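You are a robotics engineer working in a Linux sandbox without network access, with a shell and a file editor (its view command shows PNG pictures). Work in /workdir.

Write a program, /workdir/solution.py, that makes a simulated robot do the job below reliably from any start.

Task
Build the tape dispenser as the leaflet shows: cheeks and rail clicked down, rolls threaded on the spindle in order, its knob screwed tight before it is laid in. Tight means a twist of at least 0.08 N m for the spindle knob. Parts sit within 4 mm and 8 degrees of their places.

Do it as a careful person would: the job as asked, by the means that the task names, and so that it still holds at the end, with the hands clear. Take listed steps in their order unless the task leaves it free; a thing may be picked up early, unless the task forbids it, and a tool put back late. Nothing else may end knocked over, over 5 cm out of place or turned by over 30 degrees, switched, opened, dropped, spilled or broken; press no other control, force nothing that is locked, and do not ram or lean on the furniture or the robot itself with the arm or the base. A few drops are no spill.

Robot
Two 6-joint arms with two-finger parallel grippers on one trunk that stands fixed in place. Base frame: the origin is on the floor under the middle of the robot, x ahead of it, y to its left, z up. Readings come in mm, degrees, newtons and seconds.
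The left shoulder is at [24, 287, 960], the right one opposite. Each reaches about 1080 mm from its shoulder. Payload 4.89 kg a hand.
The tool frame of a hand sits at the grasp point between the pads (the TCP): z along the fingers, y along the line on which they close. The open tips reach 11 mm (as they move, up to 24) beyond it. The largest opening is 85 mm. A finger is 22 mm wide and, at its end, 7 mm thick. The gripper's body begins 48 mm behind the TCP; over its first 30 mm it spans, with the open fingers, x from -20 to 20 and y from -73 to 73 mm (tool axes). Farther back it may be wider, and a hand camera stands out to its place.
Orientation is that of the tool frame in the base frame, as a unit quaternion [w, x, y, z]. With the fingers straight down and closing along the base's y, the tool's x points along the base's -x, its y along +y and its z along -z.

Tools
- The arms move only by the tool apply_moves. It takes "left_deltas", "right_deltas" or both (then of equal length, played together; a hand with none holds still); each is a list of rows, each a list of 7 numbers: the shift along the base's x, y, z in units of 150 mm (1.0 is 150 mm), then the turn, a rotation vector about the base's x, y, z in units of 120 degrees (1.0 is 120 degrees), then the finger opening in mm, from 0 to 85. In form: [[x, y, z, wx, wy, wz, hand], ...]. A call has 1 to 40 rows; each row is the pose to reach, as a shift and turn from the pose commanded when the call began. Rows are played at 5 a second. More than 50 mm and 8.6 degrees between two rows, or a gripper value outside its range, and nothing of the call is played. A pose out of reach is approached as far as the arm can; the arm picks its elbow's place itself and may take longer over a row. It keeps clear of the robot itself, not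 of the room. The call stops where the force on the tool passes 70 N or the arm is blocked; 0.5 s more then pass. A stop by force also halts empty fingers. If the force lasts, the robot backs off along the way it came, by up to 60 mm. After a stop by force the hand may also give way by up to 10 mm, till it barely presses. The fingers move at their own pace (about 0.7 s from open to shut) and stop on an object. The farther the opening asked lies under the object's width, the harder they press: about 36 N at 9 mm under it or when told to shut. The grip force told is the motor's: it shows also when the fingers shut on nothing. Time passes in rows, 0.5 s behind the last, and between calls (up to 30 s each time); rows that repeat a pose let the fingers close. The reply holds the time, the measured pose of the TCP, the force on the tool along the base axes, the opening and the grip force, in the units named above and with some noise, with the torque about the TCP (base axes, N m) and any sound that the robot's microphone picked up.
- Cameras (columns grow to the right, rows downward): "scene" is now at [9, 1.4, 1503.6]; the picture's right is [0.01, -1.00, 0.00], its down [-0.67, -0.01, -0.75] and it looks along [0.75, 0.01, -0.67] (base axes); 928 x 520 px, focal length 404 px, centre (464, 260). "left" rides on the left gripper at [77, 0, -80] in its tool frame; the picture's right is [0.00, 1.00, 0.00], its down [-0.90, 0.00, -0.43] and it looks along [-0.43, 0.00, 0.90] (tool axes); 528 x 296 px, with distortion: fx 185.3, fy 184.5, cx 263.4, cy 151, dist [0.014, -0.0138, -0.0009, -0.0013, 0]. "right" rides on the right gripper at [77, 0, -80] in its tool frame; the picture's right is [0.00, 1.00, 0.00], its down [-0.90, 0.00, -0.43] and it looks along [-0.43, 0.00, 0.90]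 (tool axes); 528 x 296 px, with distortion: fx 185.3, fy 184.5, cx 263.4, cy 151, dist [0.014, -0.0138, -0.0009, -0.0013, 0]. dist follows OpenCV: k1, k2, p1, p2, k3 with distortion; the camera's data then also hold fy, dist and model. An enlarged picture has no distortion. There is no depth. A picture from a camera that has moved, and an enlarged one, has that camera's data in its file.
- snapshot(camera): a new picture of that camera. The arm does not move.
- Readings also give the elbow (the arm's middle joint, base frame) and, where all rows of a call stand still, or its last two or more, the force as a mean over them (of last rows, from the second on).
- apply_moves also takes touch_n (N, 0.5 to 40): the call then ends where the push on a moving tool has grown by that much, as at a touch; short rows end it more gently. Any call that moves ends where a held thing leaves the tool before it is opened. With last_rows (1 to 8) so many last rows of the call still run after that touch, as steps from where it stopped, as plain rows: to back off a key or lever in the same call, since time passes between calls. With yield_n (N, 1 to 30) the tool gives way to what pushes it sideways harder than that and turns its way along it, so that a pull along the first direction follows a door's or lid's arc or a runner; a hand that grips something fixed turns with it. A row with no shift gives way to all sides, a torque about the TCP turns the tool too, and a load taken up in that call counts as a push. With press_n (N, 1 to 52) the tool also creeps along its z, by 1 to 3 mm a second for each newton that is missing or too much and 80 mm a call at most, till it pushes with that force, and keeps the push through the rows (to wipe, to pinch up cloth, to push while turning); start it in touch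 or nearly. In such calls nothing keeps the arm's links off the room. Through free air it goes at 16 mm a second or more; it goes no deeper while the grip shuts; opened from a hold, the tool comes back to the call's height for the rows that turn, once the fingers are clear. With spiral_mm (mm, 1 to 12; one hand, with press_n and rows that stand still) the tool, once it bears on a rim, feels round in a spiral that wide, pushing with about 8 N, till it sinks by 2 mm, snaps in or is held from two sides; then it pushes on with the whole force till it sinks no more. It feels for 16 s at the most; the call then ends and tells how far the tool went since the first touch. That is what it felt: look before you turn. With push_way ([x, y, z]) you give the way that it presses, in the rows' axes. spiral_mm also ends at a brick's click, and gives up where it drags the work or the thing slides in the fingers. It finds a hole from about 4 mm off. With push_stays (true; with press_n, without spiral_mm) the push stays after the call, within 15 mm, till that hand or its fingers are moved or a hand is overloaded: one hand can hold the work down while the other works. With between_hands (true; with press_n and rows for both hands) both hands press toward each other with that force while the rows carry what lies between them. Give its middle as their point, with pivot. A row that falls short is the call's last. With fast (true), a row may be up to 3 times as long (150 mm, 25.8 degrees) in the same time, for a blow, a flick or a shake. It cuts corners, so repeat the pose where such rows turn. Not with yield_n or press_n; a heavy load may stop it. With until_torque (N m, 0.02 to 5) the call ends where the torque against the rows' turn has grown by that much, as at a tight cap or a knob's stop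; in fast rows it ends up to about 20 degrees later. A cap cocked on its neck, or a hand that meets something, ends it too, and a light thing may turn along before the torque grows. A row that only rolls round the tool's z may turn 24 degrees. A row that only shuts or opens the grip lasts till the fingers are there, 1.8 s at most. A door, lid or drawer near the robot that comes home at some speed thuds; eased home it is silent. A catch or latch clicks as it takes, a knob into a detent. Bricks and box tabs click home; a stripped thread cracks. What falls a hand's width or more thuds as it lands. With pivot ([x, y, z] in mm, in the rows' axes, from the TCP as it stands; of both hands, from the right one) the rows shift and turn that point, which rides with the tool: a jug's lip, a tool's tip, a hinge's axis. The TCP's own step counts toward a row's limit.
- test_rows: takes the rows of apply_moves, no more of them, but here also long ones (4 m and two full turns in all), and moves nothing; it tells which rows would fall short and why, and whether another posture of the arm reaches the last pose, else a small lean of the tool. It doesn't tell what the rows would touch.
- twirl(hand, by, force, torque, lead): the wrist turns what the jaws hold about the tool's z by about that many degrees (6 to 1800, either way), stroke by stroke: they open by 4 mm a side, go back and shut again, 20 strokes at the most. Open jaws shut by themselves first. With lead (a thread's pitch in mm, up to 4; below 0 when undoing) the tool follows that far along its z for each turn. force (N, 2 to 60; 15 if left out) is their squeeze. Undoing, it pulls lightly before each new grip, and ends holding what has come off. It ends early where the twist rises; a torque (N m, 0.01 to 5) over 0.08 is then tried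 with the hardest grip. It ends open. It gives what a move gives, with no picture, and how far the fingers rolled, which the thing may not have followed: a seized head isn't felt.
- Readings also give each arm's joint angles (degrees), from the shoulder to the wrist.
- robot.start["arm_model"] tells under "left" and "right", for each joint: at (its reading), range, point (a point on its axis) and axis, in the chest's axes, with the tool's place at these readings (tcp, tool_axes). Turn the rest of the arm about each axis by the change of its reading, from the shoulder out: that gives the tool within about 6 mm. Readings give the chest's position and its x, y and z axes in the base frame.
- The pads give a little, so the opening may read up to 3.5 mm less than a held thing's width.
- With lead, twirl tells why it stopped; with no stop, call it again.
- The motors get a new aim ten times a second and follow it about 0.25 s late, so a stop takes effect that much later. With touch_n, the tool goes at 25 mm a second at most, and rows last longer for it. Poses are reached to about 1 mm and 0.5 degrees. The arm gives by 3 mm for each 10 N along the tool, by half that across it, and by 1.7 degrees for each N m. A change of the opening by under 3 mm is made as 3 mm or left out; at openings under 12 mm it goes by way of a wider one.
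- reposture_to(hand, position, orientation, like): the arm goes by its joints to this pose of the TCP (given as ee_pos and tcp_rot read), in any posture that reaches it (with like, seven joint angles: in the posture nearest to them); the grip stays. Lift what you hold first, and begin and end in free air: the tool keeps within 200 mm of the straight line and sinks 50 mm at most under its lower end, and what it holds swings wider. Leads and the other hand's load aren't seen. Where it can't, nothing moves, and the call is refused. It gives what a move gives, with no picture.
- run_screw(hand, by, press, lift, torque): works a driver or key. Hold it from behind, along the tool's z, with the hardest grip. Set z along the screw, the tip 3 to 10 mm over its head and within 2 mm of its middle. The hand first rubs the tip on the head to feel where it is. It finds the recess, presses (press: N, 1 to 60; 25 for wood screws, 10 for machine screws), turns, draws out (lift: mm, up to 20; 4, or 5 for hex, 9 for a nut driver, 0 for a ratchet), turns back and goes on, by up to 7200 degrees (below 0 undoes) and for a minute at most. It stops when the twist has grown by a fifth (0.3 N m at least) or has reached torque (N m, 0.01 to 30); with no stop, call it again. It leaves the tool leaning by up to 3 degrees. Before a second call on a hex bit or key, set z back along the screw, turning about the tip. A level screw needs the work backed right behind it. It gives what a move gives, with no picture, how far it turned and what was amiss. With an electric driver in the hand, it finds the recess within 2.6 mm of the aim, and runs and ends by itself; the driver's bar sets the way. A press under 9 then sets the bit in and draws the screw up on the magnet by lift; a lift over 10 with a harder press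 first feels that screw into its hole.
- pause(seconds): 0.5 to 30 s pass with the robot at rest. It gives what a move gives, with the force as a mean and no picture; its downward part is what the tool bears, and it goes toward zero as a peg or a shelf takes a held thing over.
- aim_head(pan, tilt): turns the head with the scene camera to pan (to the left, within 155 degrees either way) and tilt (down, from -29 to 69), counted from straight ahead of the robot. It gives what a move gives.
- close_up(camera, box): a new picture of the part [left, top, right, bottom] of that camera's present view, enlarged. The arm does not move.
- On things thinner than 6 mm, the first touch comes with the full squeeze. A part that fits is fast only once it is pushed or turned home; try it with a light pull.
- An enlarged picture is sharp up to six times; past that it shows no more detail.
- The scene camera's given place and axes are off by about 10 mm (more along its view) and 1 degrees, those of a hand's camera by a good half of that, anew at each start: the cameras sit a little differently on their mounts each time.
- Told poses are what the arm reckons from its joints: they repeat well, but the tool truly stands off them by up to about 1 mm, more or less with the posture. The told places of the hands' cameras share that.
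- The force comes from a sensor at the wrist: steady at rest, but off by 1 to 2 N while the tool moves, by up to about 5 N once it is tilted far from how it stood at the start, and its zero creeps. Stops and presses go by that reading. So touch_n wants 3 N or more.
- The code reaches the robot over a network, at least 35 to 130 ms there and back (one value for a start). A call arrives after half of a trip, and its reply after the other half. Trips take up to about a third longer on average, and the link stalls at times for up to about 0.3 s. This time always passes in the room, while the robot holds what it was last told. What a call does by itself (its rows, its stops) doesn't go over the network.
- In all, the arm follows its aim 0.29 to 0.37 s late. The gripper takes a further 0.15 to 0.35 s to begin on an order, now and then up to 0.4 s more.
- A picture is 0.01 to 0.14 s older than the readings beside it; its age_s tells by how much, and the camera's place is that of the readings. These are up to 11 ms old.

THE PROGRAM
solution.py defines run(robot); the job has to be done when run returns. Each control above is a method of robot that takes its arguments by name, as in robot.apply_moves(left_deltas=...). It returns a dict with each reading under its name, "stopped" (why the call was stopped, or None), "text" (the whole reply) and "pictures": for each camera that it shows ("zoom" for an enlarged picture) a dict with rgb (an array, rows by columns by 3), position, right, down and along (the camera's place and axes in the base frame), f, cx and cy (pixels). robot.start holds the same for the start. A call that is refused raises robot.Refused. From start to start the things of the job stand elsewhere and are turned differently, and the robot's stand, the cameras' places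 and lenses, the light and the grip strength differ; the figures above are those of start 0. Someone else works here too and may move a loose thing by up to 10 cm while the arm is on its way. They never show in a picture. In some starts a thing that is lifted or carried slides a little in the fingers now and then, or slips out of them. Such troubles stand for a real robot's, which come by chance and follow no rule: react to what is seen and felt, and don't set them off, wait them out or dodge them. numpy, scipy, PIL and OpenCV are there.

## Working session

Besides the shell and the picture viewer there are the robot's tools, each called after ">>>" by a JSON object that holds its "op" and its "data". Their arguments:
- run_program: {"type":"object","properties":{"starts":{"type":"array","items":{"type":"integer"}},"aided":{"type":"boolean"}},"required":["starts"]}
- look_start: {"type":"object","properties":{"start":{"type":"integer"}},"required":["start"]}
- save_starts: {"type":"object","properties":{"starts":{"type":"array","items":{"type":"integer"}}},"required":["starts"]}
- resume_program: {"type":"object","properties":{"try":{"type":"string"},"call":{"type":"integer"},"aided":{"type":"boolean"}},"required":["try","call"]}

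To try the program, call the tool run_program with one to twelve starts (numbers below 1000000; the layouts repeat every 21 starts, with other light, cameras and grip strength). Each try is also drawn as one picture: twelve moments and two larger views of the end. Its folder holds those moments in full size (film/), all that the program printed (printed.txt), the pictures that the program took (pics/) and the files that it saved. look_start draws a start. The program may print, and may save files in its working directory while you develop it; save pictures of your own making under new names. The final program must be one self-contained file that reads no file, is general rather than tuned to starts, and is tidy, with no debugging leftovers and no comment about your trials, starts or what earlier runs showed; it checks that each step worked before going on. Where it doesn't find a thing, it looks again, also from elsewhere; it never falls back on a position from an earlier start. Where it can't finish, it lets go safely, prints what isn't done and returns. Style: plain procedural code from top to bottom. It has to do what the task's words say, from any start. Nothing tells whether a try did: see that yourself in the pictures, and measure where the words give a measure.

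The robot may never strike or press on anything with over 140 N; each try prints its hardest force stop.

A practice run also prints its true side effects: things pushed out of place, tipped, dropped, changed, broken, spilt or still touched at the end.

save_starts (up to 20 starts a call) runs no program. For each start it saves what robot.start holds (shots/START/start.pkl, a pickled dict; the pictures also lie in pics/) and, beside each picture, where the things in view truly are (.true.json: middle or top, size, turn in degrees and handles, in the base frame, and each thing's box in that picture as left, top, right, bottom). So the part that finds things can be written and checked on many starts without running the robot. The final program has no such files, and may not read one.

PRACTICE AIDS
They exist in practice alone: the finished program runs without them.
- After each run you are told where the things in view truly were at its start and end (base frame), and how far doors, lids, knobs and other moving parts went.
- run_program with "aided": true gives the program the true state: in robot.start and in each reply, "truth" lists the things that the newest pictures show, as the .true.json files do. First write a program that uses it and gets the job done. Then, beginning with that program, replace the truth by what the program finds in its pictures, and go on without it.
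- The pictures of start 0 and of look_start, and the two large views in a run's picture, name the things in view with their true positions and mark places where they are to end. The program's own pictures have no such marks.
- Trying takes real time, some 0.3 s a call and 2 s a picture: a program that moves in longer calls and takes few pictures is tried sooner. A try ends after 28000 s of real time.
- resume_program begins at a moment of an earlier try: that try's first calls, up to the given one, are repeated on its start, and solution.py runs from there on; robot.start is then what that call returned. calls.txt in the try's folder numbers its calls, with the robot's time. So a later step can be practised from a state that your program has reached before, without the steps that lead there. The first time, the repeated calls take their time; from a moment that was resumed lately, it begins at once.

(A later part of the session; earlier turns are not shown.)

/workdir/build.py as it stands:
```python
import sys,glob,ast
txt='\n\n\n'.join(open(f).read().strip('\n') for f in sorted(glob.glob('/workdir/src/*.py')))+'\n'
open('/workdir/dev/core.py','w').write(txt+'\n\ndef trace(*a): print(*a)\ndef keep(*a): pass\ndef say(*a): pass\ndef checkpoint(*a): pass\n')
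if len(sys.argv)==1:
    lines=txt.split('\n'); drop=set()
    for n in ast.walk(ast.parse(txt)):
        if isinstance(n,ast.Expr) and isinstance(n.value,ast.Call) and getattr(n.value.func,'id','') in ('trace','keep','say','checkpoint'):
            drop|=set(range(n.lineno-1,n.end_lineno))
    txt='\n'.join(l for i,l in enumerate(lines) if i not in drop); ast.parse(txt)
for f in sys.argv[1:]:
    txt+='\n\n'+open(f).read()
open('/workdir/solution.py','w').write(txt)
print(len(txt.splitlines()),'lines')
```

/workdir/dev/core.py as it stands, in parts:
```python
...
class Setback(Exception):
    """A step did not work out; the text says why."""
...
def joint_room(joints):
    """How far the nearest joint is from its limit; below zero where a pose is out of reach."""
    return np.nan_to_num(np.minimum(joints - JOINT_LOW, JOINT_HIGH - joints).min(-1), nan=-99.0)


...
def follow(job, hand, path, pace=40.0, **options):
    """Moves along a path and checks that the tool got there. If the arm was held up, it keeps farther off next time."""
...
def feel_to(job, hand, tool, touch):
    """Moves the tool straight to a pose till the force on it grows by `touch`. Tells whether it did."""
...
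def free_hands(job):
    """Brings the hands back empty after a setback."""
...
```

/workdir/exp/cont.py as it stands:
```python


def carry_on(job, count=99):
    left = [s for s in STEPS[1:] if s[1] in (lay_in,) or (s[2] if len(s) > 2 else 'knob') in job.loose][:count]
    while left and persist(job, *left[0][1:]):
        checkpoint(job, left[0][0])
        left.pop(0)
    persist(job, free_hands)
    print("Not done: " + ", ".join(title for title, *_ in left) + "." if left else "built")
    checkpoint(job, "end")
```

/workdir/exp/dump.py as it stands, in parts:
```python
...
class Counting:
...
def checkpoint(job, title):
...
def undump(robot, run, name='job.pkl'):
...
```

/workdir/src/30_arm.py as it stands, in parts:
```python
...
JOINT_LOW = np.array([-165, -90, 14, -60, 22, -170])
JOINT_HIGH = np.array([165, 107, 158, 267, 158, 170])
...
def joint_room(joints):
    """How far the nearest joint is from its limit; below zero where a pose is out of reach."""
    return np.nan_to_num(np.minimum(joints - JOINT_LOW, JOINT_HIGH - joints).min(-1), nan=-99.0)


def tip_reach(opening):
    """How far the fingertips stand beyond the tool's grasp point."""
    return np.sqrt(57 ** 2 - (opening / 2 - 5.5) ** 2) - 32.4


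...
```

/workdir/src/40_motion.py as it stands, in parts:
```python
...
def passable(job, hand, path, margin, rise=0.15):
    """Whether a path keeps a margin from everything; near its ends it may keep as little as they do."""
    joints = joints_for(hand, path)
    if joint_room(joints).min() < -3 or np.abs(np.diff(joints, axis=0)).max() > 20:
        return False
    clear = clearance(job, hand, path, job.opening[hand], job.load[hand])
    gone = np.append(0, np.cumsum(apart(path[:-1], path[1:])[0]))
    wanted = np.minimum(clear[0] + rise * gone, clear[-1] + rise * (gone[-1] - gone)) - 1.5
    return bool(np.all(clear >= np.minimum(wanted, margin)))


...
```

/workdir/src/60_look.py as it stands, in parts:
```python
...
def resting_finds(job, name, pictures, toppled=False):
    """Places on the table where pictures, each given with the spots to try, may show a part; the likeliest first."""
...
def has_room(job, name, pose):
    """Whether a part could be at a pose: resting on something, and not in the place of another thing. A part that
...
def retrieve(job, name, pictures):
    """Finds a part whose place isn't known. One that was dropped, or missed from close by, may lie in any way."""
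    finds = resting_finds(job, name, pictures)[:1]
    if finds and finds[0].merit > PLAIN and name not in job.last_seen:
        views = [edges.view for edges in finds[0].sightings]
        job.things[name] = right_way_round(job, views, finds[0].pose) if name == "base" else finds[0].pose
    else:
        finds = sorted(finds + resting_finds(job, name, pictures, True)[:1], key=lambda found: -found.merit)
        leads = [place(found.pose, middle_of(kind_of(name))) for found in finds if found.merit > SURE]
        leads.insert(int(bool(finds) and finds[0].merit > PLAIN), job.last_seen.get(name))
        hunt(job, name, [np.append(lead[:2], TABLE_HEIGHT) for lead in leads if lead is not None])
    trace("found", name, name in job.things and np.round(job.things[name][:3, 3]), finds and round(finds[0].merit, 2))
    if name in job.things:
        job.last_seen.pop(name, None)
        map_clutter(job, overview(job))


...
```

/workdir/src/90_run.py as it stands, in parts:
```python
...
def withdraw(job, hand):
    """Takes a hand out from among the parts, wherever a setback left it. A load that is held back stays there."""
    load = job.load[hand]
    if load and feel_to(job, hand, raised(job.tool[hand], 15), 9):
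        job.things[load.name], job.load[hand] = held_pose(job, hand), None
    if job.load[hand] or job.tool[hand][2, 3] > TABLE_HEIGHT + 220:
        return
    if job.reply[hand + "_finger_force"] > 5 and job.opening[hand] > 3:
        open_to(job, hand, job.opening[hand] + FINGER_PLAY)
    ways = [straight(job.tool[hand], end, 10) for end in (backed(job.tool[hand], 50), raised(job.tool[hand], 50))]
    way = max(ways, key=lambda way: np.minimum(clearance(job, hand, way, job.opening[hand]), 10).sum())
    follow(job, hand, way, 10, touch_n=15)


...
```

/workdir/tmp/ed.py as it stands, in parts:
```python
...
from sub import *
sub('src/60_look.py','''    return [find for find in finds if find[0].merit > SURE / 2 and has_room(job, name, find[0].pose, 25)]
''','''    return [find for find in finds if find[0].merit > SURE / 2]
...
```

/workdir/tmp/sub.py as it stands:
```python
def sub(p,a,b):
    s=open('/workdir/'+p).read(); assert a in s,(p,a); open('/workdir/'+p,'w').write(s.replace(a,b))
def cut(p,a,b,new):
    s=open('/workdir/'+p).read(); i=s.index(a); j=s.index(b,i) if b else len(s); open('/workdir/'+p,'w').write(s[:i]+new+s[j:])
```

```bash
cd /workdir && cat src/80_steps.py
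```

```text
# ---------------------------------------------------------------- the steps of the leaflet

TIGHT = 0.15
BASE_LEEWAY = 40.0


def attach(job, name, host, seat):
    """A part that is in its place counts as a piece of its host from then on."""
    SHAPES[host] = SHAPES[host] + [carried(solid, seat, name not in ROLLS) for solid in SHAPES[kind_of(name)]]
    skin.cache_clear()
    bounds_of.cache_clear()
    job.loose.remove(name)
    job.things.pop(name, None)
    job.seats[name] = host, seat


def hover_over(job, hand, host, seat, height):
    """Holds the load over its seat on a host, after a close look at both from there or from beside it."""
    above = tool_for(job, hand, raised(job.things[host] @ seat, height))
    offsets = np.vstack([np.zeros(3), ring(45, 0, 35), ring(70, 0, 55)])
    poses = np.array([shift(*offset) @ above for offset in offsets])
    room = clearance(job, hand, poses, job.opening[hand], job.load[hand])
    trials = [supposing(job, tool={hand: pose}) for pose in poses]
    focus = place(above @ job.load[hand].grip, middle_of(kind_of(job.load[hand].name)))
    sight = np.array([share_in_sight(trial, whole_view(trial, hand), host, focus) for trial in trials])
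    worth = sight - np.linalg.norm(offsets, axis=1) / 500 - 2 * (room < min(room[0] - 1, 10))
    travel(job, hand, poses[np.argmax(worth + waver(job, len(poses)) / 2)])
    look_at_load(job, hand, [hand])
    look_again(job, hand, host)
    glide(job, hand, tool_for(job, hand, raised(job.things[host] @ seat, height)))


def look_from_aside(job, hand, host):
    """The free hand looks at the load and its host together, along the line on which the pads close. That shows
    how far forward the load sits, which its own hand's camera can hardly tell."""
    load, pose, closing = job.load[hand], held_pose(job, hand), job.tool[hand][:3, 1]
    kind, trial = kind_of(load.name), supposing(job, things={load.name: pose})
    middle = place(pose, middle_of(kind))

    def rate(view):
        ray = middle - view.told[:3, 3]
        sight = min(share_in_sight(trial, view, load.name), share_in_sight(job, view, host, middle))
        return sight * (unit(ray) @ closing) ** 2 - np.linalg.norm(ray) / 2000

    view = go_and_look(job, points_round(middle - 20 * Z, 30 + size_of(kind) / 2), rate)
    found = view and find_again(job, host, view, 8, 0)
    if found:
        keep(job, host, view, job.things[host], found.pose)
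        look_at_load(job, hand, [view.camera])
        ray, seen = (middle - view.told[:3, 3]) * [1, 1, 0], held_pose(job, hand)
        drift = place(found.pose @ inverse(job.things[host]), middle) - middle
        drift += ray * ((place(seen, middle_of(kind)) - middle - drift) @ closing) / (ray @ closing)
        load.grip = inverse(job.tool[hand]) @ shift(*-drift) @ seen
        trace("aside", np.round(drift, 1), np.round(place(held_pose(job, hand), middle_of(kind)) - middle, 1), np.round(unit(ray) @ closing, 2))
    if view:
        park(job, view.camera)


def bring_down(job, hand, host, seat, height, slack, rim=0.0, shifts=(0,)):
    """Lowers the load into its seat, to within `slack`, and returns what the wrist read before it touched. If it
    lands lower than `rim`, it is pushed and feels round for the hole. It is tried at `shifts` along the host's x."""
    name = job.load[hand].name
    job.seats[name] = host, seat
    for _ in range(3):
        hover_over(job, hand, host, seat, height)
        if name == "spindle" or name != "knob" and job.setbacks:
            look_from_aside(job, hand, host)
        for goal in [job.things[host] @ shift(along) @ seat for along in shifts]:
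            glide(job, hand, tool_for(job, hand, raised(goal, height)))
            free = upward_force(job, hand)
            above = lower(job, hand, goal)
            for options in ({}, {"spiral_mm": 4}):
                if slack < above < rim:
                    press(job, hand, free + 10, **options)
                    check_load(job, hand)
                    above = height_over(job, hand, goal)
                    trace("pressed to", round(above, 1))
            if -7 < above < slack:
                return free
            if feel_to(job, hand, raised(job.tool[hand], height - height_over(job, hand, goal)), 9):
                raise Setback(f"the {name} is stuck")
        job.setbacks += 1
    raise Setback(f"the {name} does not go into its place")


def top_grasps(kind):
    """Grasps of a cheek or the rail by its faces, from above when it stands."""
    points = {"cheek": [(0, 0, 27)], "rail": [(x, 0, 15) for x in (-24, -12, 0, 12, 24)]}[kind]
    return [pinch(point, -Z, sign * Y, 14, tilt, 9)
            for point, sign, tilt in product(points, (1, -1), range(-45, 46, 15))]


def free_seats(job, name):
    """The poses on the base that a cheek or the rail may still take, each either way round."""
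    taken = [seat for other, (_, seat) in job.seats.items() if other not in job.loose]
    return np.array([seat @ turn(Z, yaw) for seat in SEATS[kind_of(name)] for yaw in (0, 180)
                     if all(apart(seat, other)[0] > 1 for other in taken)])


def plan_mounting(job, name):
    """Chooses a seat for a cheek or the rail, and the hand and grasp that set it there. A part that doesn't
    stand is picked up by the other hand and handed over."""
    pose, kind, plans = job.things[name], kind_of(name), []
    goals, seconds = job.things["base"] @ free_seats(job, name), top_grasps(kind)
    if pose[2, 2] > 0.9:
        return best(plan_carry(job, name, seconds, goals, 30, "base"))
    firsts = grasps_from_above(kind, pose, PINCHES[kind], range(-45, 46, 15))
    gaps = np.array([[grippers_apart(first, second) for second in seconds] for first in firsts])
    for hand in HANDS:
        picking = rate_grasps(job, OTHER[hand], pose, firsts, 30, (name, "table", "base"))
        for goal in goals if picking.max() > 0 else []:
            placing = rate_grasps(without(job, [name]), hand, goal, seconds, 30, ("base",))
            worst = np.minimum(np.minimum.outer(picking, placing), (gaps - 3) / 5)
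            for i, j in np.argwhere(worst > 0):
                first, second = firsts[i], seconds[j]
                awkward = abs(first.tilt) / 400 + abs(second.tilt) / 150 + abs(second.hold[0, 3]) / 100
                plans.append(SimpleNamespace(hand=hand, grasp=second, goal=goal, first=first,
                                             worth=worst[i, j] - awkward + waver(job)))
    for plan in sorted(plans, key=lambda plan: -plan.worth)[:12]:
        plan.meeting = meeting_place(job, name, OTHER[plan.hand], plan.first, plan.grasp)
        if plan.meeting is not None:
            return plan
    return None


def base_comfort(job):
    """How easily the hands could do the next work on the base, were no loose parts about; below zero not at all."""
    bare, base = without(job, [name for name in job.loose if name != "base"]), job.things["base"]
    name = next((name for name in CHEEKS + ["rail"] if name in job.loose), None)
    if name:
        seats, grasps = free_seats(job, name)[::2], [one for one in top_grasps(kind_of(name)) if abs(one.tilt) <= 30]
    else:
        seats, grasps = [CRADLE], grasps_from_above("spindle", STANDING, PINCHES["rolls"], range(-90, 91, 15))
    return min(max(rate_grasps(bare, hand, base @ seat, grasps, 30, ("base",)).max() for hand in HANDS)
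               for seat in seats)


def plan_drawing_base(job, goal):
    """A grasp by which the base can be drawn to a pose: a part that is on, or else two pegs in line with its middle."""
    base = job.things["base"]
    way = unit(place(inverse(base), goal[:3, 3]))
    parts = [SimpleNamespace(**dict(vars(grasp), hold=job.seats[name][1] @ grasp.hold))
             for name in CHEEKS + ["rail"] if name not in job.loose for grasp in top_grasps(kind_of(name))]
    pegs = [pinch(seat[:3, 3] + (2.5 + abs(tilt) / 20) * Z, -Z, seat[:3, 0], width, tilt, 0, -7 * np.sign(tilt))
            for kind, width in (("cheek", 37.8), ("rail", 65.8)) for seat in free_seats(job, kind)
            for tilt in range(-30, 31, 10) if abs(np.cross(seat[:3, 3], way)[2]) < 45]
    points, grasps = place(straight(base, goal, 12), skin("base", 9.0)[0]).reshape(-1, 3), parts or pegs
    room = room_at(without(job, ["base"]), points, ("table", *LEAFLETS)).min()
    return best(plan_carry(job, "base", grasps, goal[None], 20, "table")) if grasps and room > 6 else None


def handier_base_poses(job):
    """Poses a little nearer than where the base first stood, clear of what stays; the least turned come first."""
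    base, fixed = job.things["base"], without(job, job.loose)
    home = min(job.home, job.home @ turn(Z, 180), key=lambda pose: apart(pose, base)[1])
    nearer = BASE_LEEWAY * unit(home[:3, 3] * [-1, -1, 0])
    goals = [shift(*place(turn(Z, way), nearer)) @ home @ turn(Z, yaw)
             for yaw, way in product((0, 10, -10, 20, -20), (0, 25, -25))]
    now, *rooms = [room_at(fixed, place(pose, skin("base", 9.0)[0]), ("table",)).min() for pose in [base] + goals]
    return [goal for goal, room in zip(goals, rooms) if room > min(now, 8)]


def draw_base(job):
    """Draws and turns the base a little if it is too far off to work on."""
    arrange(job, ["base"], lambda job: True)
    if job.home is None:
        check_on(job, "base")
        job.home = job.things["base"]
    comfort = base_comfort(job)
    trace("comfort", round(comfort, 2))
    goals = handier_base_poses(job) if comfort < 0.5 - 0.2 * job.setbacks else []
    comforts = [min(base_comfort(supposing(job, things={"base": goal})), 0.8) for goal in goals]
    if max(comforts, default=comfort) < comfort + 0.15:
        return
    goal = goals[np.argmax(comforts)]
    trace(np.round(comforts, 2))
    plan = arrange(job, ["base"], lambda job: plan_drawing_base(job, goal), ["base"])
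    trace("drag base", plan.hand, plan.grasp.tilt, plan.grasp.width, np.round(step_between(job.things["base"], goal)).tolist())
    reach_for(job, plan.hand, "base", plan.grasp)
    shut_on(job, plan.hand, "base", plan.grasp)
    glide(job, plan.hand, goal @ inverse(job.things["base"]) @ job.tool[plan.hand], 4)
    say(job, plan.hand, job.tool[plan.hand], "drawn")
    job.things["base"] = goal
    let_go(job, plan.hand)
    look_again(job, plan.hand, "base")
    park(job, plan.hand)


def press_with_fingertips(job, hand, name, grasp):
    """Where the grip can't push hard enough, the shut fingertips press on top of a part that sits on its pegs."""
    x, clicks = np.copysign(13, -grasp.hold[0, 2]) if name in CHEEKS else 0, job.clicks
    pose = job.things[name]
    tips = fingertips_on(place(pose, (x, 0, bounds_of(kind_of(name))[1, 2])), pose @ grasp.hold)
    travel(job, hand, raised(tips, 35))
    set_fingers(job, hand, 0)
    glide(job, hand, raised(tips, 15), 8)
    free = upward_force(job, hand)
    if feel_to(job, hand, raised(tips, -5), 4):
        for force in (30, 42):
            if job.clicks == clicks:
                press(job, hand, free + force)
        bear(job, hand, free)
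    glide(job, hand, raised(tips, 35))


def resists_pull(job, hand, name, grasp):
    """Tries a part that sits on its pegs with a light pull: if it is fast, the base's weight comes on the hand."""
    reach_for(job, hand, name, grasp)
    free = upward_force(job, hand)
    shut_on(job, hand, name, grasp)
    start = job.tool[hand]
    send(job, hand, [raised(start, 4)] * 3)
    pull = free - upward_force(job, hand)
    trace("pull", round(pull, 1))
    send(job, hand, [start] * 3)
    let_go(job, hand)
    return pull > 2.5


def on_its_seat(job, name):
    """Whether a part that is still loose rests where it was to go."""
    host, seat = job.seats.get(name, (None, None))
    return {name, host} <= job.things.keys() and apart(job.things[name], job.things[host] @ seat)[0] < 7


def set_on_pegs(job, name):
    """Brings a cheek or the rail onto its pegs and pushes it down as hard as the grip allows."""
    draw_base(job)
    if name == "rail":
        arrange(job, [name], lambda job: True)
        if not rail_holes_down(job):
            move_aside(job, name, lambda job: True)
            raise Setback("the rail's holes could not be seen")
    plan = arrange(job, [name, "base"], lambda job: plan_mounting(job, name))
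    hand, seat = plan.hand, inverse(job.things["base"]) @ plan.goal
    trace(name, hand, plan.grasp.tilt, round(plan.worth, 2))
    if hasattr(plan, "meeting"):
        take(job, OTHER[hand], name, plan.first)
        hand_over(job, OTHER[hand], plan.grasp, plan.meeting)
    else:
        take(job, hand, name, plan.grasp)
    job.clicks = 0
    free = bring_down(job, hand, "base", seat, 24, 7, PEG_HEIGHT + 4)
    job.things[name], job.load[hand] = job.things["base"] @ seat, None
    for force in (14, 19, 23):
        if not job.clicks:
            press(job, hand, free + force)
    bear(job, hand, free)
    let_go(job, hand)
    look_again(job, hand, "base")
    job.things[name] = job.things["base"] @ seat


def mount(job, name):
    """Clicks a cheek or the rail down on its pegs. Where no click is heard, it is tried with a light pull."""
    if not on_its_seat(job, name):
        set_on_pegs(job, name)
    if not job.clicks:
        plan = arrange(job, [name], lambda job: best(plan_carry(job, name, top_grasps(kind_of(name)),
                                                                job.things[name][None], 30, "base")), [name])
        park(job, OTHER[plan.hand])
        press_with_fingertips(job, plan.hand, name, plan.grasp)
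        if not job.clicks and not resists_pull(job, plan.hand, name, plan.grasp):
            raise Setback(f"the {name} is not fast")
    attach(job, name, *job.seats[name])


def plan_holding(job, turner):
    """How the other hand holds the rolls down from the side while one hand turns the knob; None if it can't."""
    spindle, holder = job.things["spindle"], OTHER[turner]
    turning = spindle @ shift(z=BARREL_TOP) @ SPINS[::3] @ pinch(PINCHES["knob"][0][0], -Z, X, 36, 0, 10).hold
    room = clearance(job, turner, turning, 54, None, ("spindle",), True)
    if spindle[2, 2] < 0.9 or np.sum(room > -99) < 6 or room[room > -99].min() < 4:
        return None
    sides = grasps_from_above("spindle", spindle, PINCHES["rolls"], (-80, -73, -66, -60, 80, 88))
    ratings = rate_grasps(job, holder, spindle, sides, 0, ("spindle", "table"))
    for tool in turning[room > -99]:
        good, trial = np.flatnonzero(ratings > 0), supposing(job, tool={turner: tool}, opening={turner: 46})
        ways = np.array([backed(spindle @ sides[index].hold, back) for index in good for back in (0, 50)])
        gaps = clearance(trial, holder, ways, 62, None, job.things).reshape(-1, 2).min(1)
        ratings[good] = np.minimum(ratings[good], (gaps - 4) / 15)
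    worth = np.where(ratings > 0, ratings + waver(job, len(sides)), 0)
    return SimpleNamespace(hand=turner, side=sides[worth.argmax()], worth=ratings.max()) if worth.max() > 0 else None


def stand_spindle(job):
    """Sees to it that the spindle stands; while it is bare, where both hands will have room to screw the knob on."""
    def suits(job):
        if ROLLS[0] not in job.loose:
            return job.things["spindle"][2, 2] > 0.9
        plans = (plan_holding(without(job, ROLLS + ["knob"]), hand) for hand in HANDS)
        return any(plan and plan.worth > 0.3 - 0.15 * job.setbacks for plan in plans)

    arrange(job, ["spindle"], suits)


def thread_roll(job, name):
    seat = shift(z=FLANGE_TOP + ROLL_HEIGHT * ROLLS.index(name))
    lift = STUD_TOP + 10 - seat[2, 3]

    def plan_threading(job):
        grasps = grasps_from_above("roll", job.things[name], PINCHES["roll"], (-45, -30, -15, 0, 15, 30, 38, 45, 52))
        upright = job.things[name][2, 2] > 0.9
        return upright and best(plan_carry(job, name, grasps, job.things["spindle"] @ seat @ SPINS, lift, "spindle"))

    stand_spindle(job)
    hand = None
    if not on_its_seat(job, name):
        plan = arrange(job, [name, "spindle"], plan_threading)
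        hand, way = plan.hand, inverse(job.things["spindle"]) @ plan.goal
        trace(name, hand, plan.grasp.tilt, round(plan.worth, 2))
        take(job, hand, name, plan.grasp)
        bring_down(job, hand, "spindle", way, lift, BARREL_TOP - seat[2, 3] - 10)
        if height_over(job, hand, job.things["spindle"] @ seat) > 7:
            job.last_seen[name] = held_pose(job, hand)[:3, 3]
            let_go(job, hand)
            raise Setback(f"the {name} caught on the barrel")
    attach(job, name, "spindle", seat)
    TINTS["spindle"] = ANY_COLOUR
    if hand:
        let_go(job, hand)


def plan_screwing(job):
    """Chooses the hand that brings and turns the knob, and how the other one holds the rolls down meanwhile."""
    plans, seats = [], job.things["spindle"] @ shift(z=BARREL_TOP) @ SPINS
    trial = job if "knob" in job.loose else supposing(job, things={"knob": seats[0]})
    tops = grasps_from_above("knob", trial.things["knob"], PINCHES["knob"], [0])
    for hand in HANDS if trial.things["knob"][2, 2] > 0.9 else []:
        carries = plan_carry(trial, "knob", tops, seats, 35, "spindle", [hand])
        holding = plan_holding(without(job, ["knob"]), hand) if carries else None
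        if holding:
            plan = min(carries, key=lambda plan: abs(joints_for(hand, plan.goal @ plan.grasp.hold)[0, 5]))
            plan.side, plan.worth = holding.side, min(plan.worth, holding.worth)
            plans.append(plan)
    return best(plans)


def twirl(job, hand, degrees):
    """Turns the knob by so much or till it is tight, and keeps count. Returns why it was stopped, if it was."""
    for _ in range(6):
        sign, stretch = float(np.sign(degrees)), float(np.clip(degrees, -1440, 1440))
        reply = note(job, job.robot.twirl(hand=hand, by=stretch, lead=sign, torque=TIGHT))
        say(job, hand, job.tool[hand], "twirl")
        rolled = sign * abs(reply["fingers rolled"])
        job.asked[hand], job.knob_turns, degrees = job.opening[hand], job.knob_turns + rolled / 360, degrees - rolled
        if reply["stopped"] or sign * degrees < 20:
            break
    return reply["stopped"]


def screw_knob(job):
    """One hand presses the rolls on the spindle's flange to keep it still, while the other screws the knob tight."""
    loose = "knob" in job.loose
    stand_spindle(job)
    plan = arrange(job, ["knob", "spindle"] if loose else ["spindle"], plan_screwing)
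    turner, holder, seat = plan.hand, OTHER[plan.hand], inverse(job.things["spindle"]) @ plan.goal
    trace("knob", turner, plan.side.tilt, round(plan.worth, 2))
    if loose:
        take(job, turner, "knob", plan.grasp)
    else:
        open_to(job, turner, plan.grasp.opening)
    travel(job, turner, raised(plan.goal, 25) @ plan.grasp.hold)
    reach_for(job, holder, "spindle", plan.side)
    shut_on(job, holder, "spindle", plan.side)
    free = upward_force(job, holder)
    press(job, holder, free + 20, push_stays=True)
    if loose:
        bring_down(job, turner, "spindle", seat, 22, 9.5, STUD_TOP - BARREL_TOP + 3)
        attach(job, "knob", "spindle", seat)
        job.load[turner] = None
    else:
        move_in(job, turner, job.things["spindle"] @ seat @ raised(plan.grasp.hold, 3))
    stopped = twirl(job, turner, 4 * 1440)
    cocked = stopped and job.knob_turns < 3
    if cocked:
        twirl(job, turner, -360 * job.knob_turns - 20)
    open_to(job, turner, plan.grasp.opening)
    glide(job, turner, raised(job.tool[turner], 40))
    bear(job, holder, free)
    let_go(job, holder)
    if cocked or "torque asked" not in str(stopped):
        raise Setback("the knob jams on its thread" if cocked else "the knob does not get tight")


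def hang_by_rolls(job, hand):
    """Lifted by its middle rolls, the spindle sinks in them till its knob rests on the last one."""
    play = BARREL_TOP - FLANGE_TOP - len(ROLLS) * ROLL_HEIGHT
    job.load[hand].grip = job.load[hand].grip @ shift(z=-play)
    for solid in SHAPES["spindle"]:
        if solid.frame[2, 3] in FLANGE_TOP + ROLL_HEIGHT * np.arange(2, len(ROLLS)):
            solid.frame = raised(solid.frame, play)


def centre_rolls(job, hand):
    """The rolls have slid toward the knob, so the spindle is set a little the other way in its slots."""
    goal = shift(*-1.2 * job.things["base"][:3, 0]) @ held_pose(job, hand)
    glide(job, hand, tool_for(job, hand, raised(goal, 6)), 4)
    lower(job, hand, goal)


def lay_in(job):
    """Lays the spindle into the cheeks' slots, and checks with a hand's camera that it lies there."""
    def plan_laying(job):
        grasps = grasps_of(job, "spindle", job.things["spindle"])
        return best(plan_carry(job, "spindle", grasps, job.things["base"] @ CRADLE @ SPINS, 36, "base"))

    if not lies_in_cradle(job):
        draw_base(job)
        plan = arrange(job, ["spindle", "base"], plan_laying)
        hand, seat = plan.hand, inverse(job.things["base"]) @ plan.goal
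        trace("lay in", hand, plan.grasp.tilt, round(plan.worth, 2))
        take(job, hand, "spindle", plan.grasp)
        if held_pose(job, hand)[2, 2] > 0.9:
            hang_by_rolls(job, hand)
        bring_down(job, hand, "base", seat, 42, 5, 21, (0, 3, -3, 6, -6))
        centre_rolls(job, hand)
        job.things["spindle"] = job.things["base"] @ seat
        let_go(job, hand)
    for name in ("base", "spindle"):
        check_on(job, name)
    if not lies_in_cradle(job):
        raise Setback("the spindle does not lie in its slots")


def lies_in_cradle(job):
    if not {"base", "spindle"} <= job.things.keys():
        return False
    necks = [(0, 0, 20), (0, 0, BARREL_TOP + 13)]
    trace("cradle", np.round(place(inverse(job.things["base"] @ CRADLE) @ job.things["spindle"], necks) - necks, 1).tolist())
    return np.abs(place(job.things["spindle"], necks) - place(job.things["base"] @ CRADLE, necks)).max() < 5
```

```bash
cd /workdir/tmp && cat > p1.py <<'EOF'
from sub import *
sub('src/30_arm.py','''    """How far the nearest joint is from its limit; below zero where a pose is out of reach."""
    return np.nan_to_num(np.minimum(joints - JOINT_LOW, JOINT_HIGH - joints).min(-1), nan=-99.0)
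''','''    """How far the nearest joint is from its limit; below zero where a pose is out of reach.
    How far the wrist may yaw before the hand meets its own arm depends on the pitch and the roll."""
    pitch, yaw, roll = np.moveaxis(joints[..., 3:], -1, 0)
    widest = np.minimum(np.interp(pitch, (-20, 0, 10, 20, 40, 220, 267), (94, 108, 129, 138, 158, 158, 135)),
                        np.interp(np.nan_to_num(roll) % 180, (15, 28, 82, 110), (158, 144, 144, 158)))
    room = np.minimum(np.minimum(joints - JOINT_LOW, JOINT_HIGH - joints).min(-1), 3 * (widest - yaw))
    return np.nan_to_num(room, nan=-99.0)
''')
sub('src/90_run.py','''    follow(job, hand, way, 10, touch_n=15)
''','''    if feel_to(job, hand, way[-1], 15):
        raise Setback(f"the {hand} hand is caught")
''')
EOF
python p1.py && cd /workdir && cat tmp/s9.py && cat tmp/s.sh && cat exp/dump.py | head -80; ls tries | tail -5
```

```text
import sys; sys.path.insert(0,'/workdir/dev')
from off import *
import os,re,core
for d in ('062_start693','058_start647','058_start646','058_start635','061_start680','061_start681'):
    cs=sorted(glob.glob(f'/workdir/runs/{d}/c*.pkl'),key=lambda f:int(re.findall(r'c(\d+)\.pkl',f)[0]))
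    B0=loadjob(d,os.path.basename(cs[0])).things['base']; out=[]
    for c in [cs[0]]+cs[2:5]:
        job=loadjob(d,os.path.basename(c)); job.cramped=False; job.setbacks=0
        job.things['base']=min(B0,B0@turn(Z,180),key=lambda p:apart(p,job.things['base'])[1]); job.home=job.things['base']
        out.append(round(base_comfort(job),2))
        if out[-1]<0.5:
            goals=handier_base_poses(job); cf=[min(base_comfort(supposing(job,things={'base':g})),.8) for g in goals]
            g=goals[np.argmax(cf)]; p=plan_drawing_base(without(job,[n for n in job.loose if n!='base']),g)
            out.append((np.round(cf,1).tolist(), p and (p.hand,p.grasp.tilt,np.round(p.grasp.hold[:3,3]).tolist(),round(p.worth,2))))
    print(d,out)
#!/bin/bash
# s.sh RUN [before] [after]: the trace round setbacks
grep -v " again \| candidate " /workdir/runs/$1/trace.txt | sed -e 's/the commanded pose.*</</' -e 's/ T \[[^]]*\]//' -e 's/the force on the tool changed by as much as was asked/touch/' | grep -B${2:-6} -A${3:-3} "Setback\|BUG" | cut -c1-190
import pickle, time, copy, sys

CALLS = [0]
OUT = []


class Counting:
    def __init__(self, robot): self._r = robot
    def __getattr__(self, k):
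        v = getattr(self._r, k)
        if k in ('start', 'Refused'): return v
        def call(*a, **kw):
            CALLS[0] += 1
            return v(*a, **kw)
        return call


def trace(*a):
    with open('trace.txt', 'a') as f: print(CALLS[0], *a, file=f)


def dump(job, name='job.pkl'):
    j = SimpleNamespace(**{k: v for k, v in vars(job).items() if k not in ('robot', 'reply', 'overview', 'searched')})
    j.lenses = {c: {k: v for k, v in l.items() if k != 'rgb'} for c, l in job.lenses.items()}
    j.shapes = dict(SHAPES); j.tints = dict(TINTS); j.calls = CALLS[0]
    pickle.dump(j, open(name, 'wb'))


def checkpoint(job, title):
    if isinstance(title, Exception):
        import traceback
        frames = traceback.extract_tb(title.__traceback__)
        trace('Setback', title, '<', ' '.join(f.name for f in frames[1:]))
        if not isinstance(title, Setback): trace('BUG', traceback.format_exc()); print('BUG', repr(title))
        tb = title.__traceback__
        while tb.tb_next: tb = tb.tb_next
        job.extra = {k: v for k, v in tb.tb_frame.f_locals.items() if isinstance(v, (str, np.ndarray)) and np.size(v) < 100}
        dump(job, f's{CALLS[0]}.pkl'); del job.extra
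        return
    trace('=====', title, 'robot time', job.reply['time_s'], 'cpu', round(time.process_time()))
    dump(job, 'end.pkl' if title == 'end' else f'c{CALLS[0]}.pkl')


def undump(robot, run, name='job.pkl'):
    j = pickle.load(open(f'/workdir/runs/{run}/{name}', 'rb'))
    for k in ('debug', 'views', 'before', 'extra', 'log', 'overview'): vars(j).pop(k, None)
    SHAPES.update(vars(j).pop('shapes', {})); TINTS.update(vars(j).pop('tints', {})); vars(j).setdefault('loose', list(PARTS))
    CALLS[0] = vars(j).pop('calls', 0)
    for k, v in dict(seats={}, last_seen={}, searched=[], headroom=0.0, setbacks=0, cramped=False, clicks=0, girth=0.0, knob_turns=0.0, home=None, chance=np.random.default_rng(0)).items(): vars(j).setdefault(k, v)
    j.robot = robot
    note(j, robot.start if 'left_ee_pos' in robot.start else robot.pause(seconds=0.5))
    return j


def keep(job, name, view, before, after, more=()):
    for v in more:
        CALLS[0] -= 1; keep(job, name, v, before, after); CALLS[0] += 1
    im = cv2.resize(view.rgb.astype(np.uint8)[:, :, ::-1].copy(), None, fx=1, fy=1)
    kind, eye = kind_of(name), eye_of(job, view)
    for pose, col in ((before, (0, 0, 255)), (after, (0, 255, 0))):
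        P = place(pose, edges_of(kind, pose, eye, max(2.5, np.ptp(bounds_of(kind), axis=0).max() / 60))[0])
        for u in project(view, eye, P[in_sight(job, view, name, pose, P)])[0]:
            cv2.circle(im, (int(round(u[0] * 8)), int(round(u[1] * 8))), 6, col, -1, cv2.LINE_AA, 3)
    cv2.putText(im, f'{CALLS[0]} {name}', (4, 24), 0, 0.8, (255, 255, 0), 2)
    cv2.imwrite(f'fit_{CALLS[0]:04d}.jpg', im)
    v = SimpleNamespace(**dict(vars(view), maps={}, rgb=view.rgb.astype(np.uint8)))
    job.extra = dict(view=v, name=name, before=before, after=after, by=sys._getframe(1).f_code.co_name)
    clutter, job.clutter = job.clutter, None
    dump(job, f'v{CALLS[0]:04d}.pkl'); del job.extra; job.clutter = clutter


def say(job, hand, ref, tag=''):
    r = job.reply; d = step_between(ref, job.tool[hand])
    extra = [l for l in r['text'].split('\n') if not l.startswith(('left_', 'right_', 'chest', 'head', 'time_s', 'right joints allow', 'left joints allow'))]
    trace(tag, 'F', r[hand + '_contact_force'], 'T', r[hand + '_ft_torque'], 'gap', r[hand + '_finger_gap'], ' '.join(extra)[:300])


whole_run = run

ls: cannot access 'tries': No such file or directory
```

```bash
cd /workdir/tmp && cat > p1.py <<'EOF'
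from sub import *
sub('src/40_motion.py','''    if joint_room(joints).min() < -3 or np.abs(np.diff(joints, axis=0)).max() > 20:
        return False
''','''    room = joint_room(joints)
    if room.min() < np.clip(room[0], -20, 0) - 3 or np.abs(np.diff(joints, axis=0)).max() > 20:
        return False
    path = path[np.argmax(room > 0):]
''')
EOF
python p1.py && cd /workdir && python build.py exp/dump.py && time python tmp/s9.py; cat runs/064_start756/trace.txt | cut -c1-200 | head -60; ls runs/064_start756 | head -40
```

```text
2519 lines
062_start693 [np.float64(1.0), np.float64(1.0), np.float64(0.48), ([0.8, 0.8, 0.8, 0.8, 0.8, 0.8, 0.8, 0.8, 0.8, 0.8, 0.8, 0.8, 0.8, 0.8, 0.8], ('left', -30, [-59.0, 2.0, 61.0], np.float64(0.94))), np.float64(-0.02), ([-0.0, -0.1, -0.1, -0.0, -0.0, -0.1, 0.8, 0.8, 0.5, -0.1, -0.0, -0.1, 0.8, 0.8, 0.8], ('left', -30, [-59.0, 2.0, 61.0], np.float64(0.94)))]
058_start647 [np.float64(1.0), np.float64(1.0), np.float64(0.87), np.float64(0.22), ([0.8, 0.8, 0.8, 0.2, 0.1, -0.0, 0.8, 0.8, 0.8, -0.1, -0.0, -0.1, 0.8, 0.8, 0.8], ('right', -30, [59.0, 2.0, 61.0], np.float64(0.94)))]
058_start646 [np.float64(1.0), np.float64(1.0), np.float64(1.0), np.float64(0.42), ([0.8, 0.8, 0.8, 0.8, 0.8, 0.8, 0.8, 0.8, 0.8, 0.8, 0.8, 0.8, 0.8, 0.8, 0.8], ('left', 0, [-24.0, -33.0, 51.0], np.float64(0.99)))]
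058_start635 [np.float64(1.0), np.float64(1.0), np.float64(1.0), np.float64(0.52)]
061_start680 [np.float64(1.0), np.float64(1.0), np.float64(1.0), np.float64(0.87)]
061_start681 [np.float64(1.0), np.float64(1.0), np.float64(1.0), np.float64(0.8)]
6 base 0.45/0.32
6 spindle 0.40/0.29
6 cheek one 0.57/0.52
6 cheek two 0.57/0.51
6 rail 0.71/0.66
6 knob 0.51/0.40
6 roll pink 0.29/0.22
6 roll orange 0.58/0.46
6 roll yellow 0.38/0.28
6 roll green 0.59/0.49
6 roll teal 0.45/0.36
6 roll purple 0.58/0.49
26 again spindle left 0.44 0.34
26 again cheek one left 0.52 0.39
26 again cheek two left 0.52 0.27
26 again knob left 0.45 0.28
26 again roll pink left 0.26 0.12
26 again roll orange left 0.4 0.21
26 again roll green left 0.53 0.5
26 again roll purple left 0.55 0.45
26 again cheek one left 0.56 0.38
26 again cheek two left 0.51 0.32
26 again knob left 0.47 0.28
26 again roll orange left 0.35 0.19
26 again roll green left 0.36 0.3
26 again roll purple left 0.41 0.32
26 again base left 0.41 0.31
26 again spindle left 0.45 0.34
26 again cheek two left 0.51 0.42
26 again roll orange left 0.4 0.29
26 again roll green left 0.47 0.37
26 again base left 0.35 0.22
26 again spindle left 0.49 0.38
26 again cheek two left 0.52 0.45
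26 again roll orange left 0.33 0.2
26 again roll green left 0.57 0.43
26 again spindle right 0.46 0.35
26 again cheek one right 0.6 0.57
26 again cheek two right 0.62 0.53
26 again knob right 0.56 0.4
26 again roll pink right 0.27 0.1
26 again roll orange right 0.41 0.19
26 again roll green right 0.42 0.4
26 again roll purple right 0.46 0.38
26 again cheek one right 0.65 0.55
26 again cheek two right 0.52 0.42
26 again knob right 0.59 0.44
26 again roll orange right 0.48 0.3
26 again roll green right 0.44 0.41
26 again roll purple right 0.55 0.45
26 again base right 0.6 0.52
26 again spindle right 0.43 0.34
26 again cheek two right 0.49 0.4
26 again roll orange right 0.42 0.28
26 again roll green right 0.5 0.47
26 again base right 0.51 0.38
26 again spindle right 0.45 0.37
26 again cheek one right 0.59 0.47
26 again cheek two right 0.57 0.51
26 again knob right 0.5 0.4
c27.pkl
calls.txt
end.pkl
film
film.png
pics
printed.txt
s33.pkl
s35.pkl
s37.pkl
s39.pkl
s41.pkl
s43.pkl
s45.pkl
s47.pkl
s49.pkl
s51.pkl
solution.py
trace.txt
real	0m6.291s
user	0m6.352s
sys	0m0.064s
```

```bash
cd /workdir && cat > exp/e.py <<'EOF'
def run(robot):
    job = undump(Counting(robot), '064_start756', 's35.pkl')
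    job.setbacks = 1
    try:
        free_hands(job)
    except Exception as e:
        print('free_hands:', e); checkpoint(job, e)
    carry_on(job, 1)
EOF
python build.py exp/dump.py exp/cont.py exp/e.py; tail -n +60 runs/064_start756/trace.txt | cut -c1-200 | grep -v " again " | head -30; sed -n 28,40p runs/064_start756/calls.txt | cut -c1-200
```

```text
2541 lines
26 48
26 53
27 ===== find the parts robot time 103.7 cpu 84
30 gone roll pink
33 Setback the left arm fell short by 15 mm and 4 degrees < take_stock retrieve hunt identify go_and_look travel follow
35 Setback the left arm fell short by 36 mm and 0 degrees < free_hands withdraw follow
37 Setback the left arm fell short by 50 mm and 0 degrees < free_hands withdraw follow
39 Setback the left arm fell short by 50 mm and 0 degrees < free_hands withdraw follow
41 Setback the left arm fell short by 50 mm and 0 degrees < free_hands withdraw follow
43 Setback the left arm fell short by 50 mm and 0 degrees < free_hands withdraw follow
45 Setback the left arm fell short by 50 mm and 0 degrees < free_hands withdraw follow
47 Setback the left arm fell short by 50 mm and 0 degrees < free_hands withdraw follow
49 Setback the left arm fell short by 50 mm and 0 degrees < free_hands withdraw follow
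51 Setback the left arm fell short by 50 mm and 0 degrees < free_hands withdraw follow
51 ===== end robot time 179.3 cpu 93
28 134.9 s close_up
29 134.9 s close_up
30 135.0 s close_up
31 143.3 s apply_moves
32 143.3 s close_up
33 150.0 s apply_moves
34 152.0 s pause
35 153.6 s apply_moves
36 155.6 s pause
37 156.8 s apply_moves
38 158.8 s pause
39 160.1 s apply_moves
40 162.2 s pause
```

>>> {"op": "resume_program", "data": {"try": "064_start756", "call": 35}}

```text
start 756: the program ran to its end; ended at 303 s after 57 calls; force stops 0; side effects: none; picture: runs/068_start756/film.png
truly, at the start (base frame, mm): dispenser base middle [968.0, 3.0, 755.0], turned -85.0 degrees; tape spindle middle [859.0, 18.0, 809.0], turned -135.0 degrees; pink tape roll middle [912.0, -177.0, 747.0], turned 11.0 degrees; orange tape roll middle [845.0, -69.0, 747.0], turned -108.0 degrees; yellow tape roll middle [940.0, -281.0, 747.0], turned 46.0 degrees; green tape roll middle [759.0, -73.0, 747.0], turned 88.0 degrees; teal tape roll middle [731.0, -244.0, 747.0], turned 18.0 degrees; purple tape roll middle [773.0, -157.0, 747.0], turned -5.0 degrees; dispenser cheek middle [823.0, 139.0, 747.0], turned 111.0 degrees; dispenser cheek middle [770.0, 38.0, 747.0], turned -143.0 degrees; tape rail middle [966.0, 326.0, 747.0], turned 169.0 degrees; spindle knob middle [730.0, 123.0, 756.0], turned -52.0 degrees; red pen barrel middle [805.0, 350.0, 805.0], turned 180.0 degrees; green ink cartridge middle [755.0, 350.0, 775.0], turned 180.0 degrees; blue pen barrel middle [805.0, 400.0, 805.0], turned 180.0 degrees; red ink cartridge middle [755.0, 400.0, 775.0], turned 180.0 degrees
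truly, at the end (base frame, mm): dispenser base middle [968.0, 3.0, 755.0], turned -85.0 degrees; tape spindle middle [859.0, 18.0, 809.0], turned -135.0 degrees; pink tape roll middle [912.0, -177.0, 747.0], turned 11.0 degrees; orange tape roll middle [845.0, -69.0, 747.0], turned -108.0 degrees; yellow tape roll middle [940.0, -281.0, 747.0], turned 46.0 degrees; green tape roll middle [759.0, -73.0, 747.0], turned 88.0 degrees; teal tape roll middle [731.0, -244.0, 747.0], turned 18.0 degrees; purple tape roll middle [773.0, -157.0, 747.0], turned -5.0 degrees; dispenser cheek middle [983.0, -55.0, 787.0], turned 95.0 degrees; dispenser cheek middle [770.0, 38.0, 747.0], turned -143.0 degrees; tape rail middle [966.0, 326.0, 747.0], turned 169.0 degrees; spindle knob middle [730.0, 123.0, 756.0], turned -52.0 degrees
built
```

```bash
cd /workdir && cat runs/068_start756/trace.txt | cut -c1-170 | grep -v " again " | head -40; cat runs/068_start756/printed.txt
```

```text
45 candidate roll pink 1.15 0.36 0.17 [836. 344. 762.] [0. 1. 0.]
45 candidate roll pink 1.15 0.22 0.1 [849. 343. 762.] [0. 1. 0.]
45 candidate roll pink 1.0 0.33 0.14 [830. 346. 785.] [0.71 0.7  0.01]
45 candidate roll pink 1.0 0.4 0.16 [838. 346. 777.] [-0.99  0.13 -0.02]
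45 candidate roll pink 1.0 0.45 0.2 [829. 347. 784.] [0.39 0.92 0.01]
45 candidate roll pink 1.0 0.39 0.14 [838. 345. 779.] [-0.18 -0.98  0.02]
45 candidate roll pink 1.0 0.46 0.19 [829. 347. 784.] [0.75 0.66 0.01]
45 candidate roll pink 1.0 0.39 0.14 [837. 344. 784.] [0.93 0.37 0.02]
50 candidate roll pink 1.15 0.26 0.19 [ 912. -178.  748.] [0. 0. 1.]
50 candidate roll pink 1.0 0.28 0.19 [ 913. -177.  744.] [0.07 0.54 0.84]
50 candidate roll pink 1.0 0.29 0.1 [ 912. -171.  752.] [ 0.6  -0.09  0.8 ]
50 candidate roll pink 1.0 0.31 0.19 [ 912. -177.  745.] [-0.07 -0.02  1.  ]
50 candidate roll pink 1.0 0.28 0.1 [ 909. -174.  751.] [-0.43 -0.57  0.69]
50 candidate roll pink 1.0 0.31 0.12 [ 910. -172.  751.] [0.26 0.53 0.81]
50 candidate roll pink 1.0 0.28 0.17 [ 913. -177.  744.] [ 0.41 -0.27  0.87]
51 found roll pink [ 912. -178.  740.] 0.55
55 look base [-1.  -0.1] [0.66 0.8 ]
55 comfort 1.0
55 cheek one right -30 0.72
58 look cheek one [-0.3 -0.4] [0.76 0.8 ]
60 look cheek one [-0.1  0.1] [0.69 0.8 ]
67 in hand cheek one left right 0.55 54.0 [-1.2 -0.1  0.  -1.7]
74 in hand cheek one right 0.61 13.9 [-0.4 -0.6 -1.7  0.6]
75 look base [-1.7  0.1] [0.48 0.8 ]
79 touch True 9.8
80 press 11 F [-2.4, 0.1, 10.8] T [-0.13, 0.04, 0.0] gap 13.9 
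80 pressed to 1.8
81 press 15 F [-3.5, -0.3, 15.2] T [-0.14, 0.06, 0.02] gap 13.9 
82 press 20 F [-4.9, -1.0, 19.4] T [-0.13, 0.01, 0.0] gap 13.9 heard: snap
89 look base [-0.2  0.2] [0.52 0.8 ]
89 ===== click cheek one down robot time 291.3 cpu 27
92 ===== end robot time 302.9 cpu 27
built
```

```bash
cd /workdir/tmp && cat > p1.py <<'EOF'
from sub import *
sub('src/60_look.py','''        finds = sorted(finds + resting_finds(job, name, pictures, True)[:1], key=lambda found: -found.merit)
''','''        toppled = [found for found in resting_finds(job, name, pictures, True) if has_room(job, name, found.pose)]
        finds = sorted(finds + toppled[:1], key=lambda found: -found.merit)
''')
EOF
python p1.py && cd /workdir && python build.py exp/dump.py && tail -n +80 exp/dump.py
```

```text
2520 lines

def run(robot):
    whole_run(Counting(robot))
```

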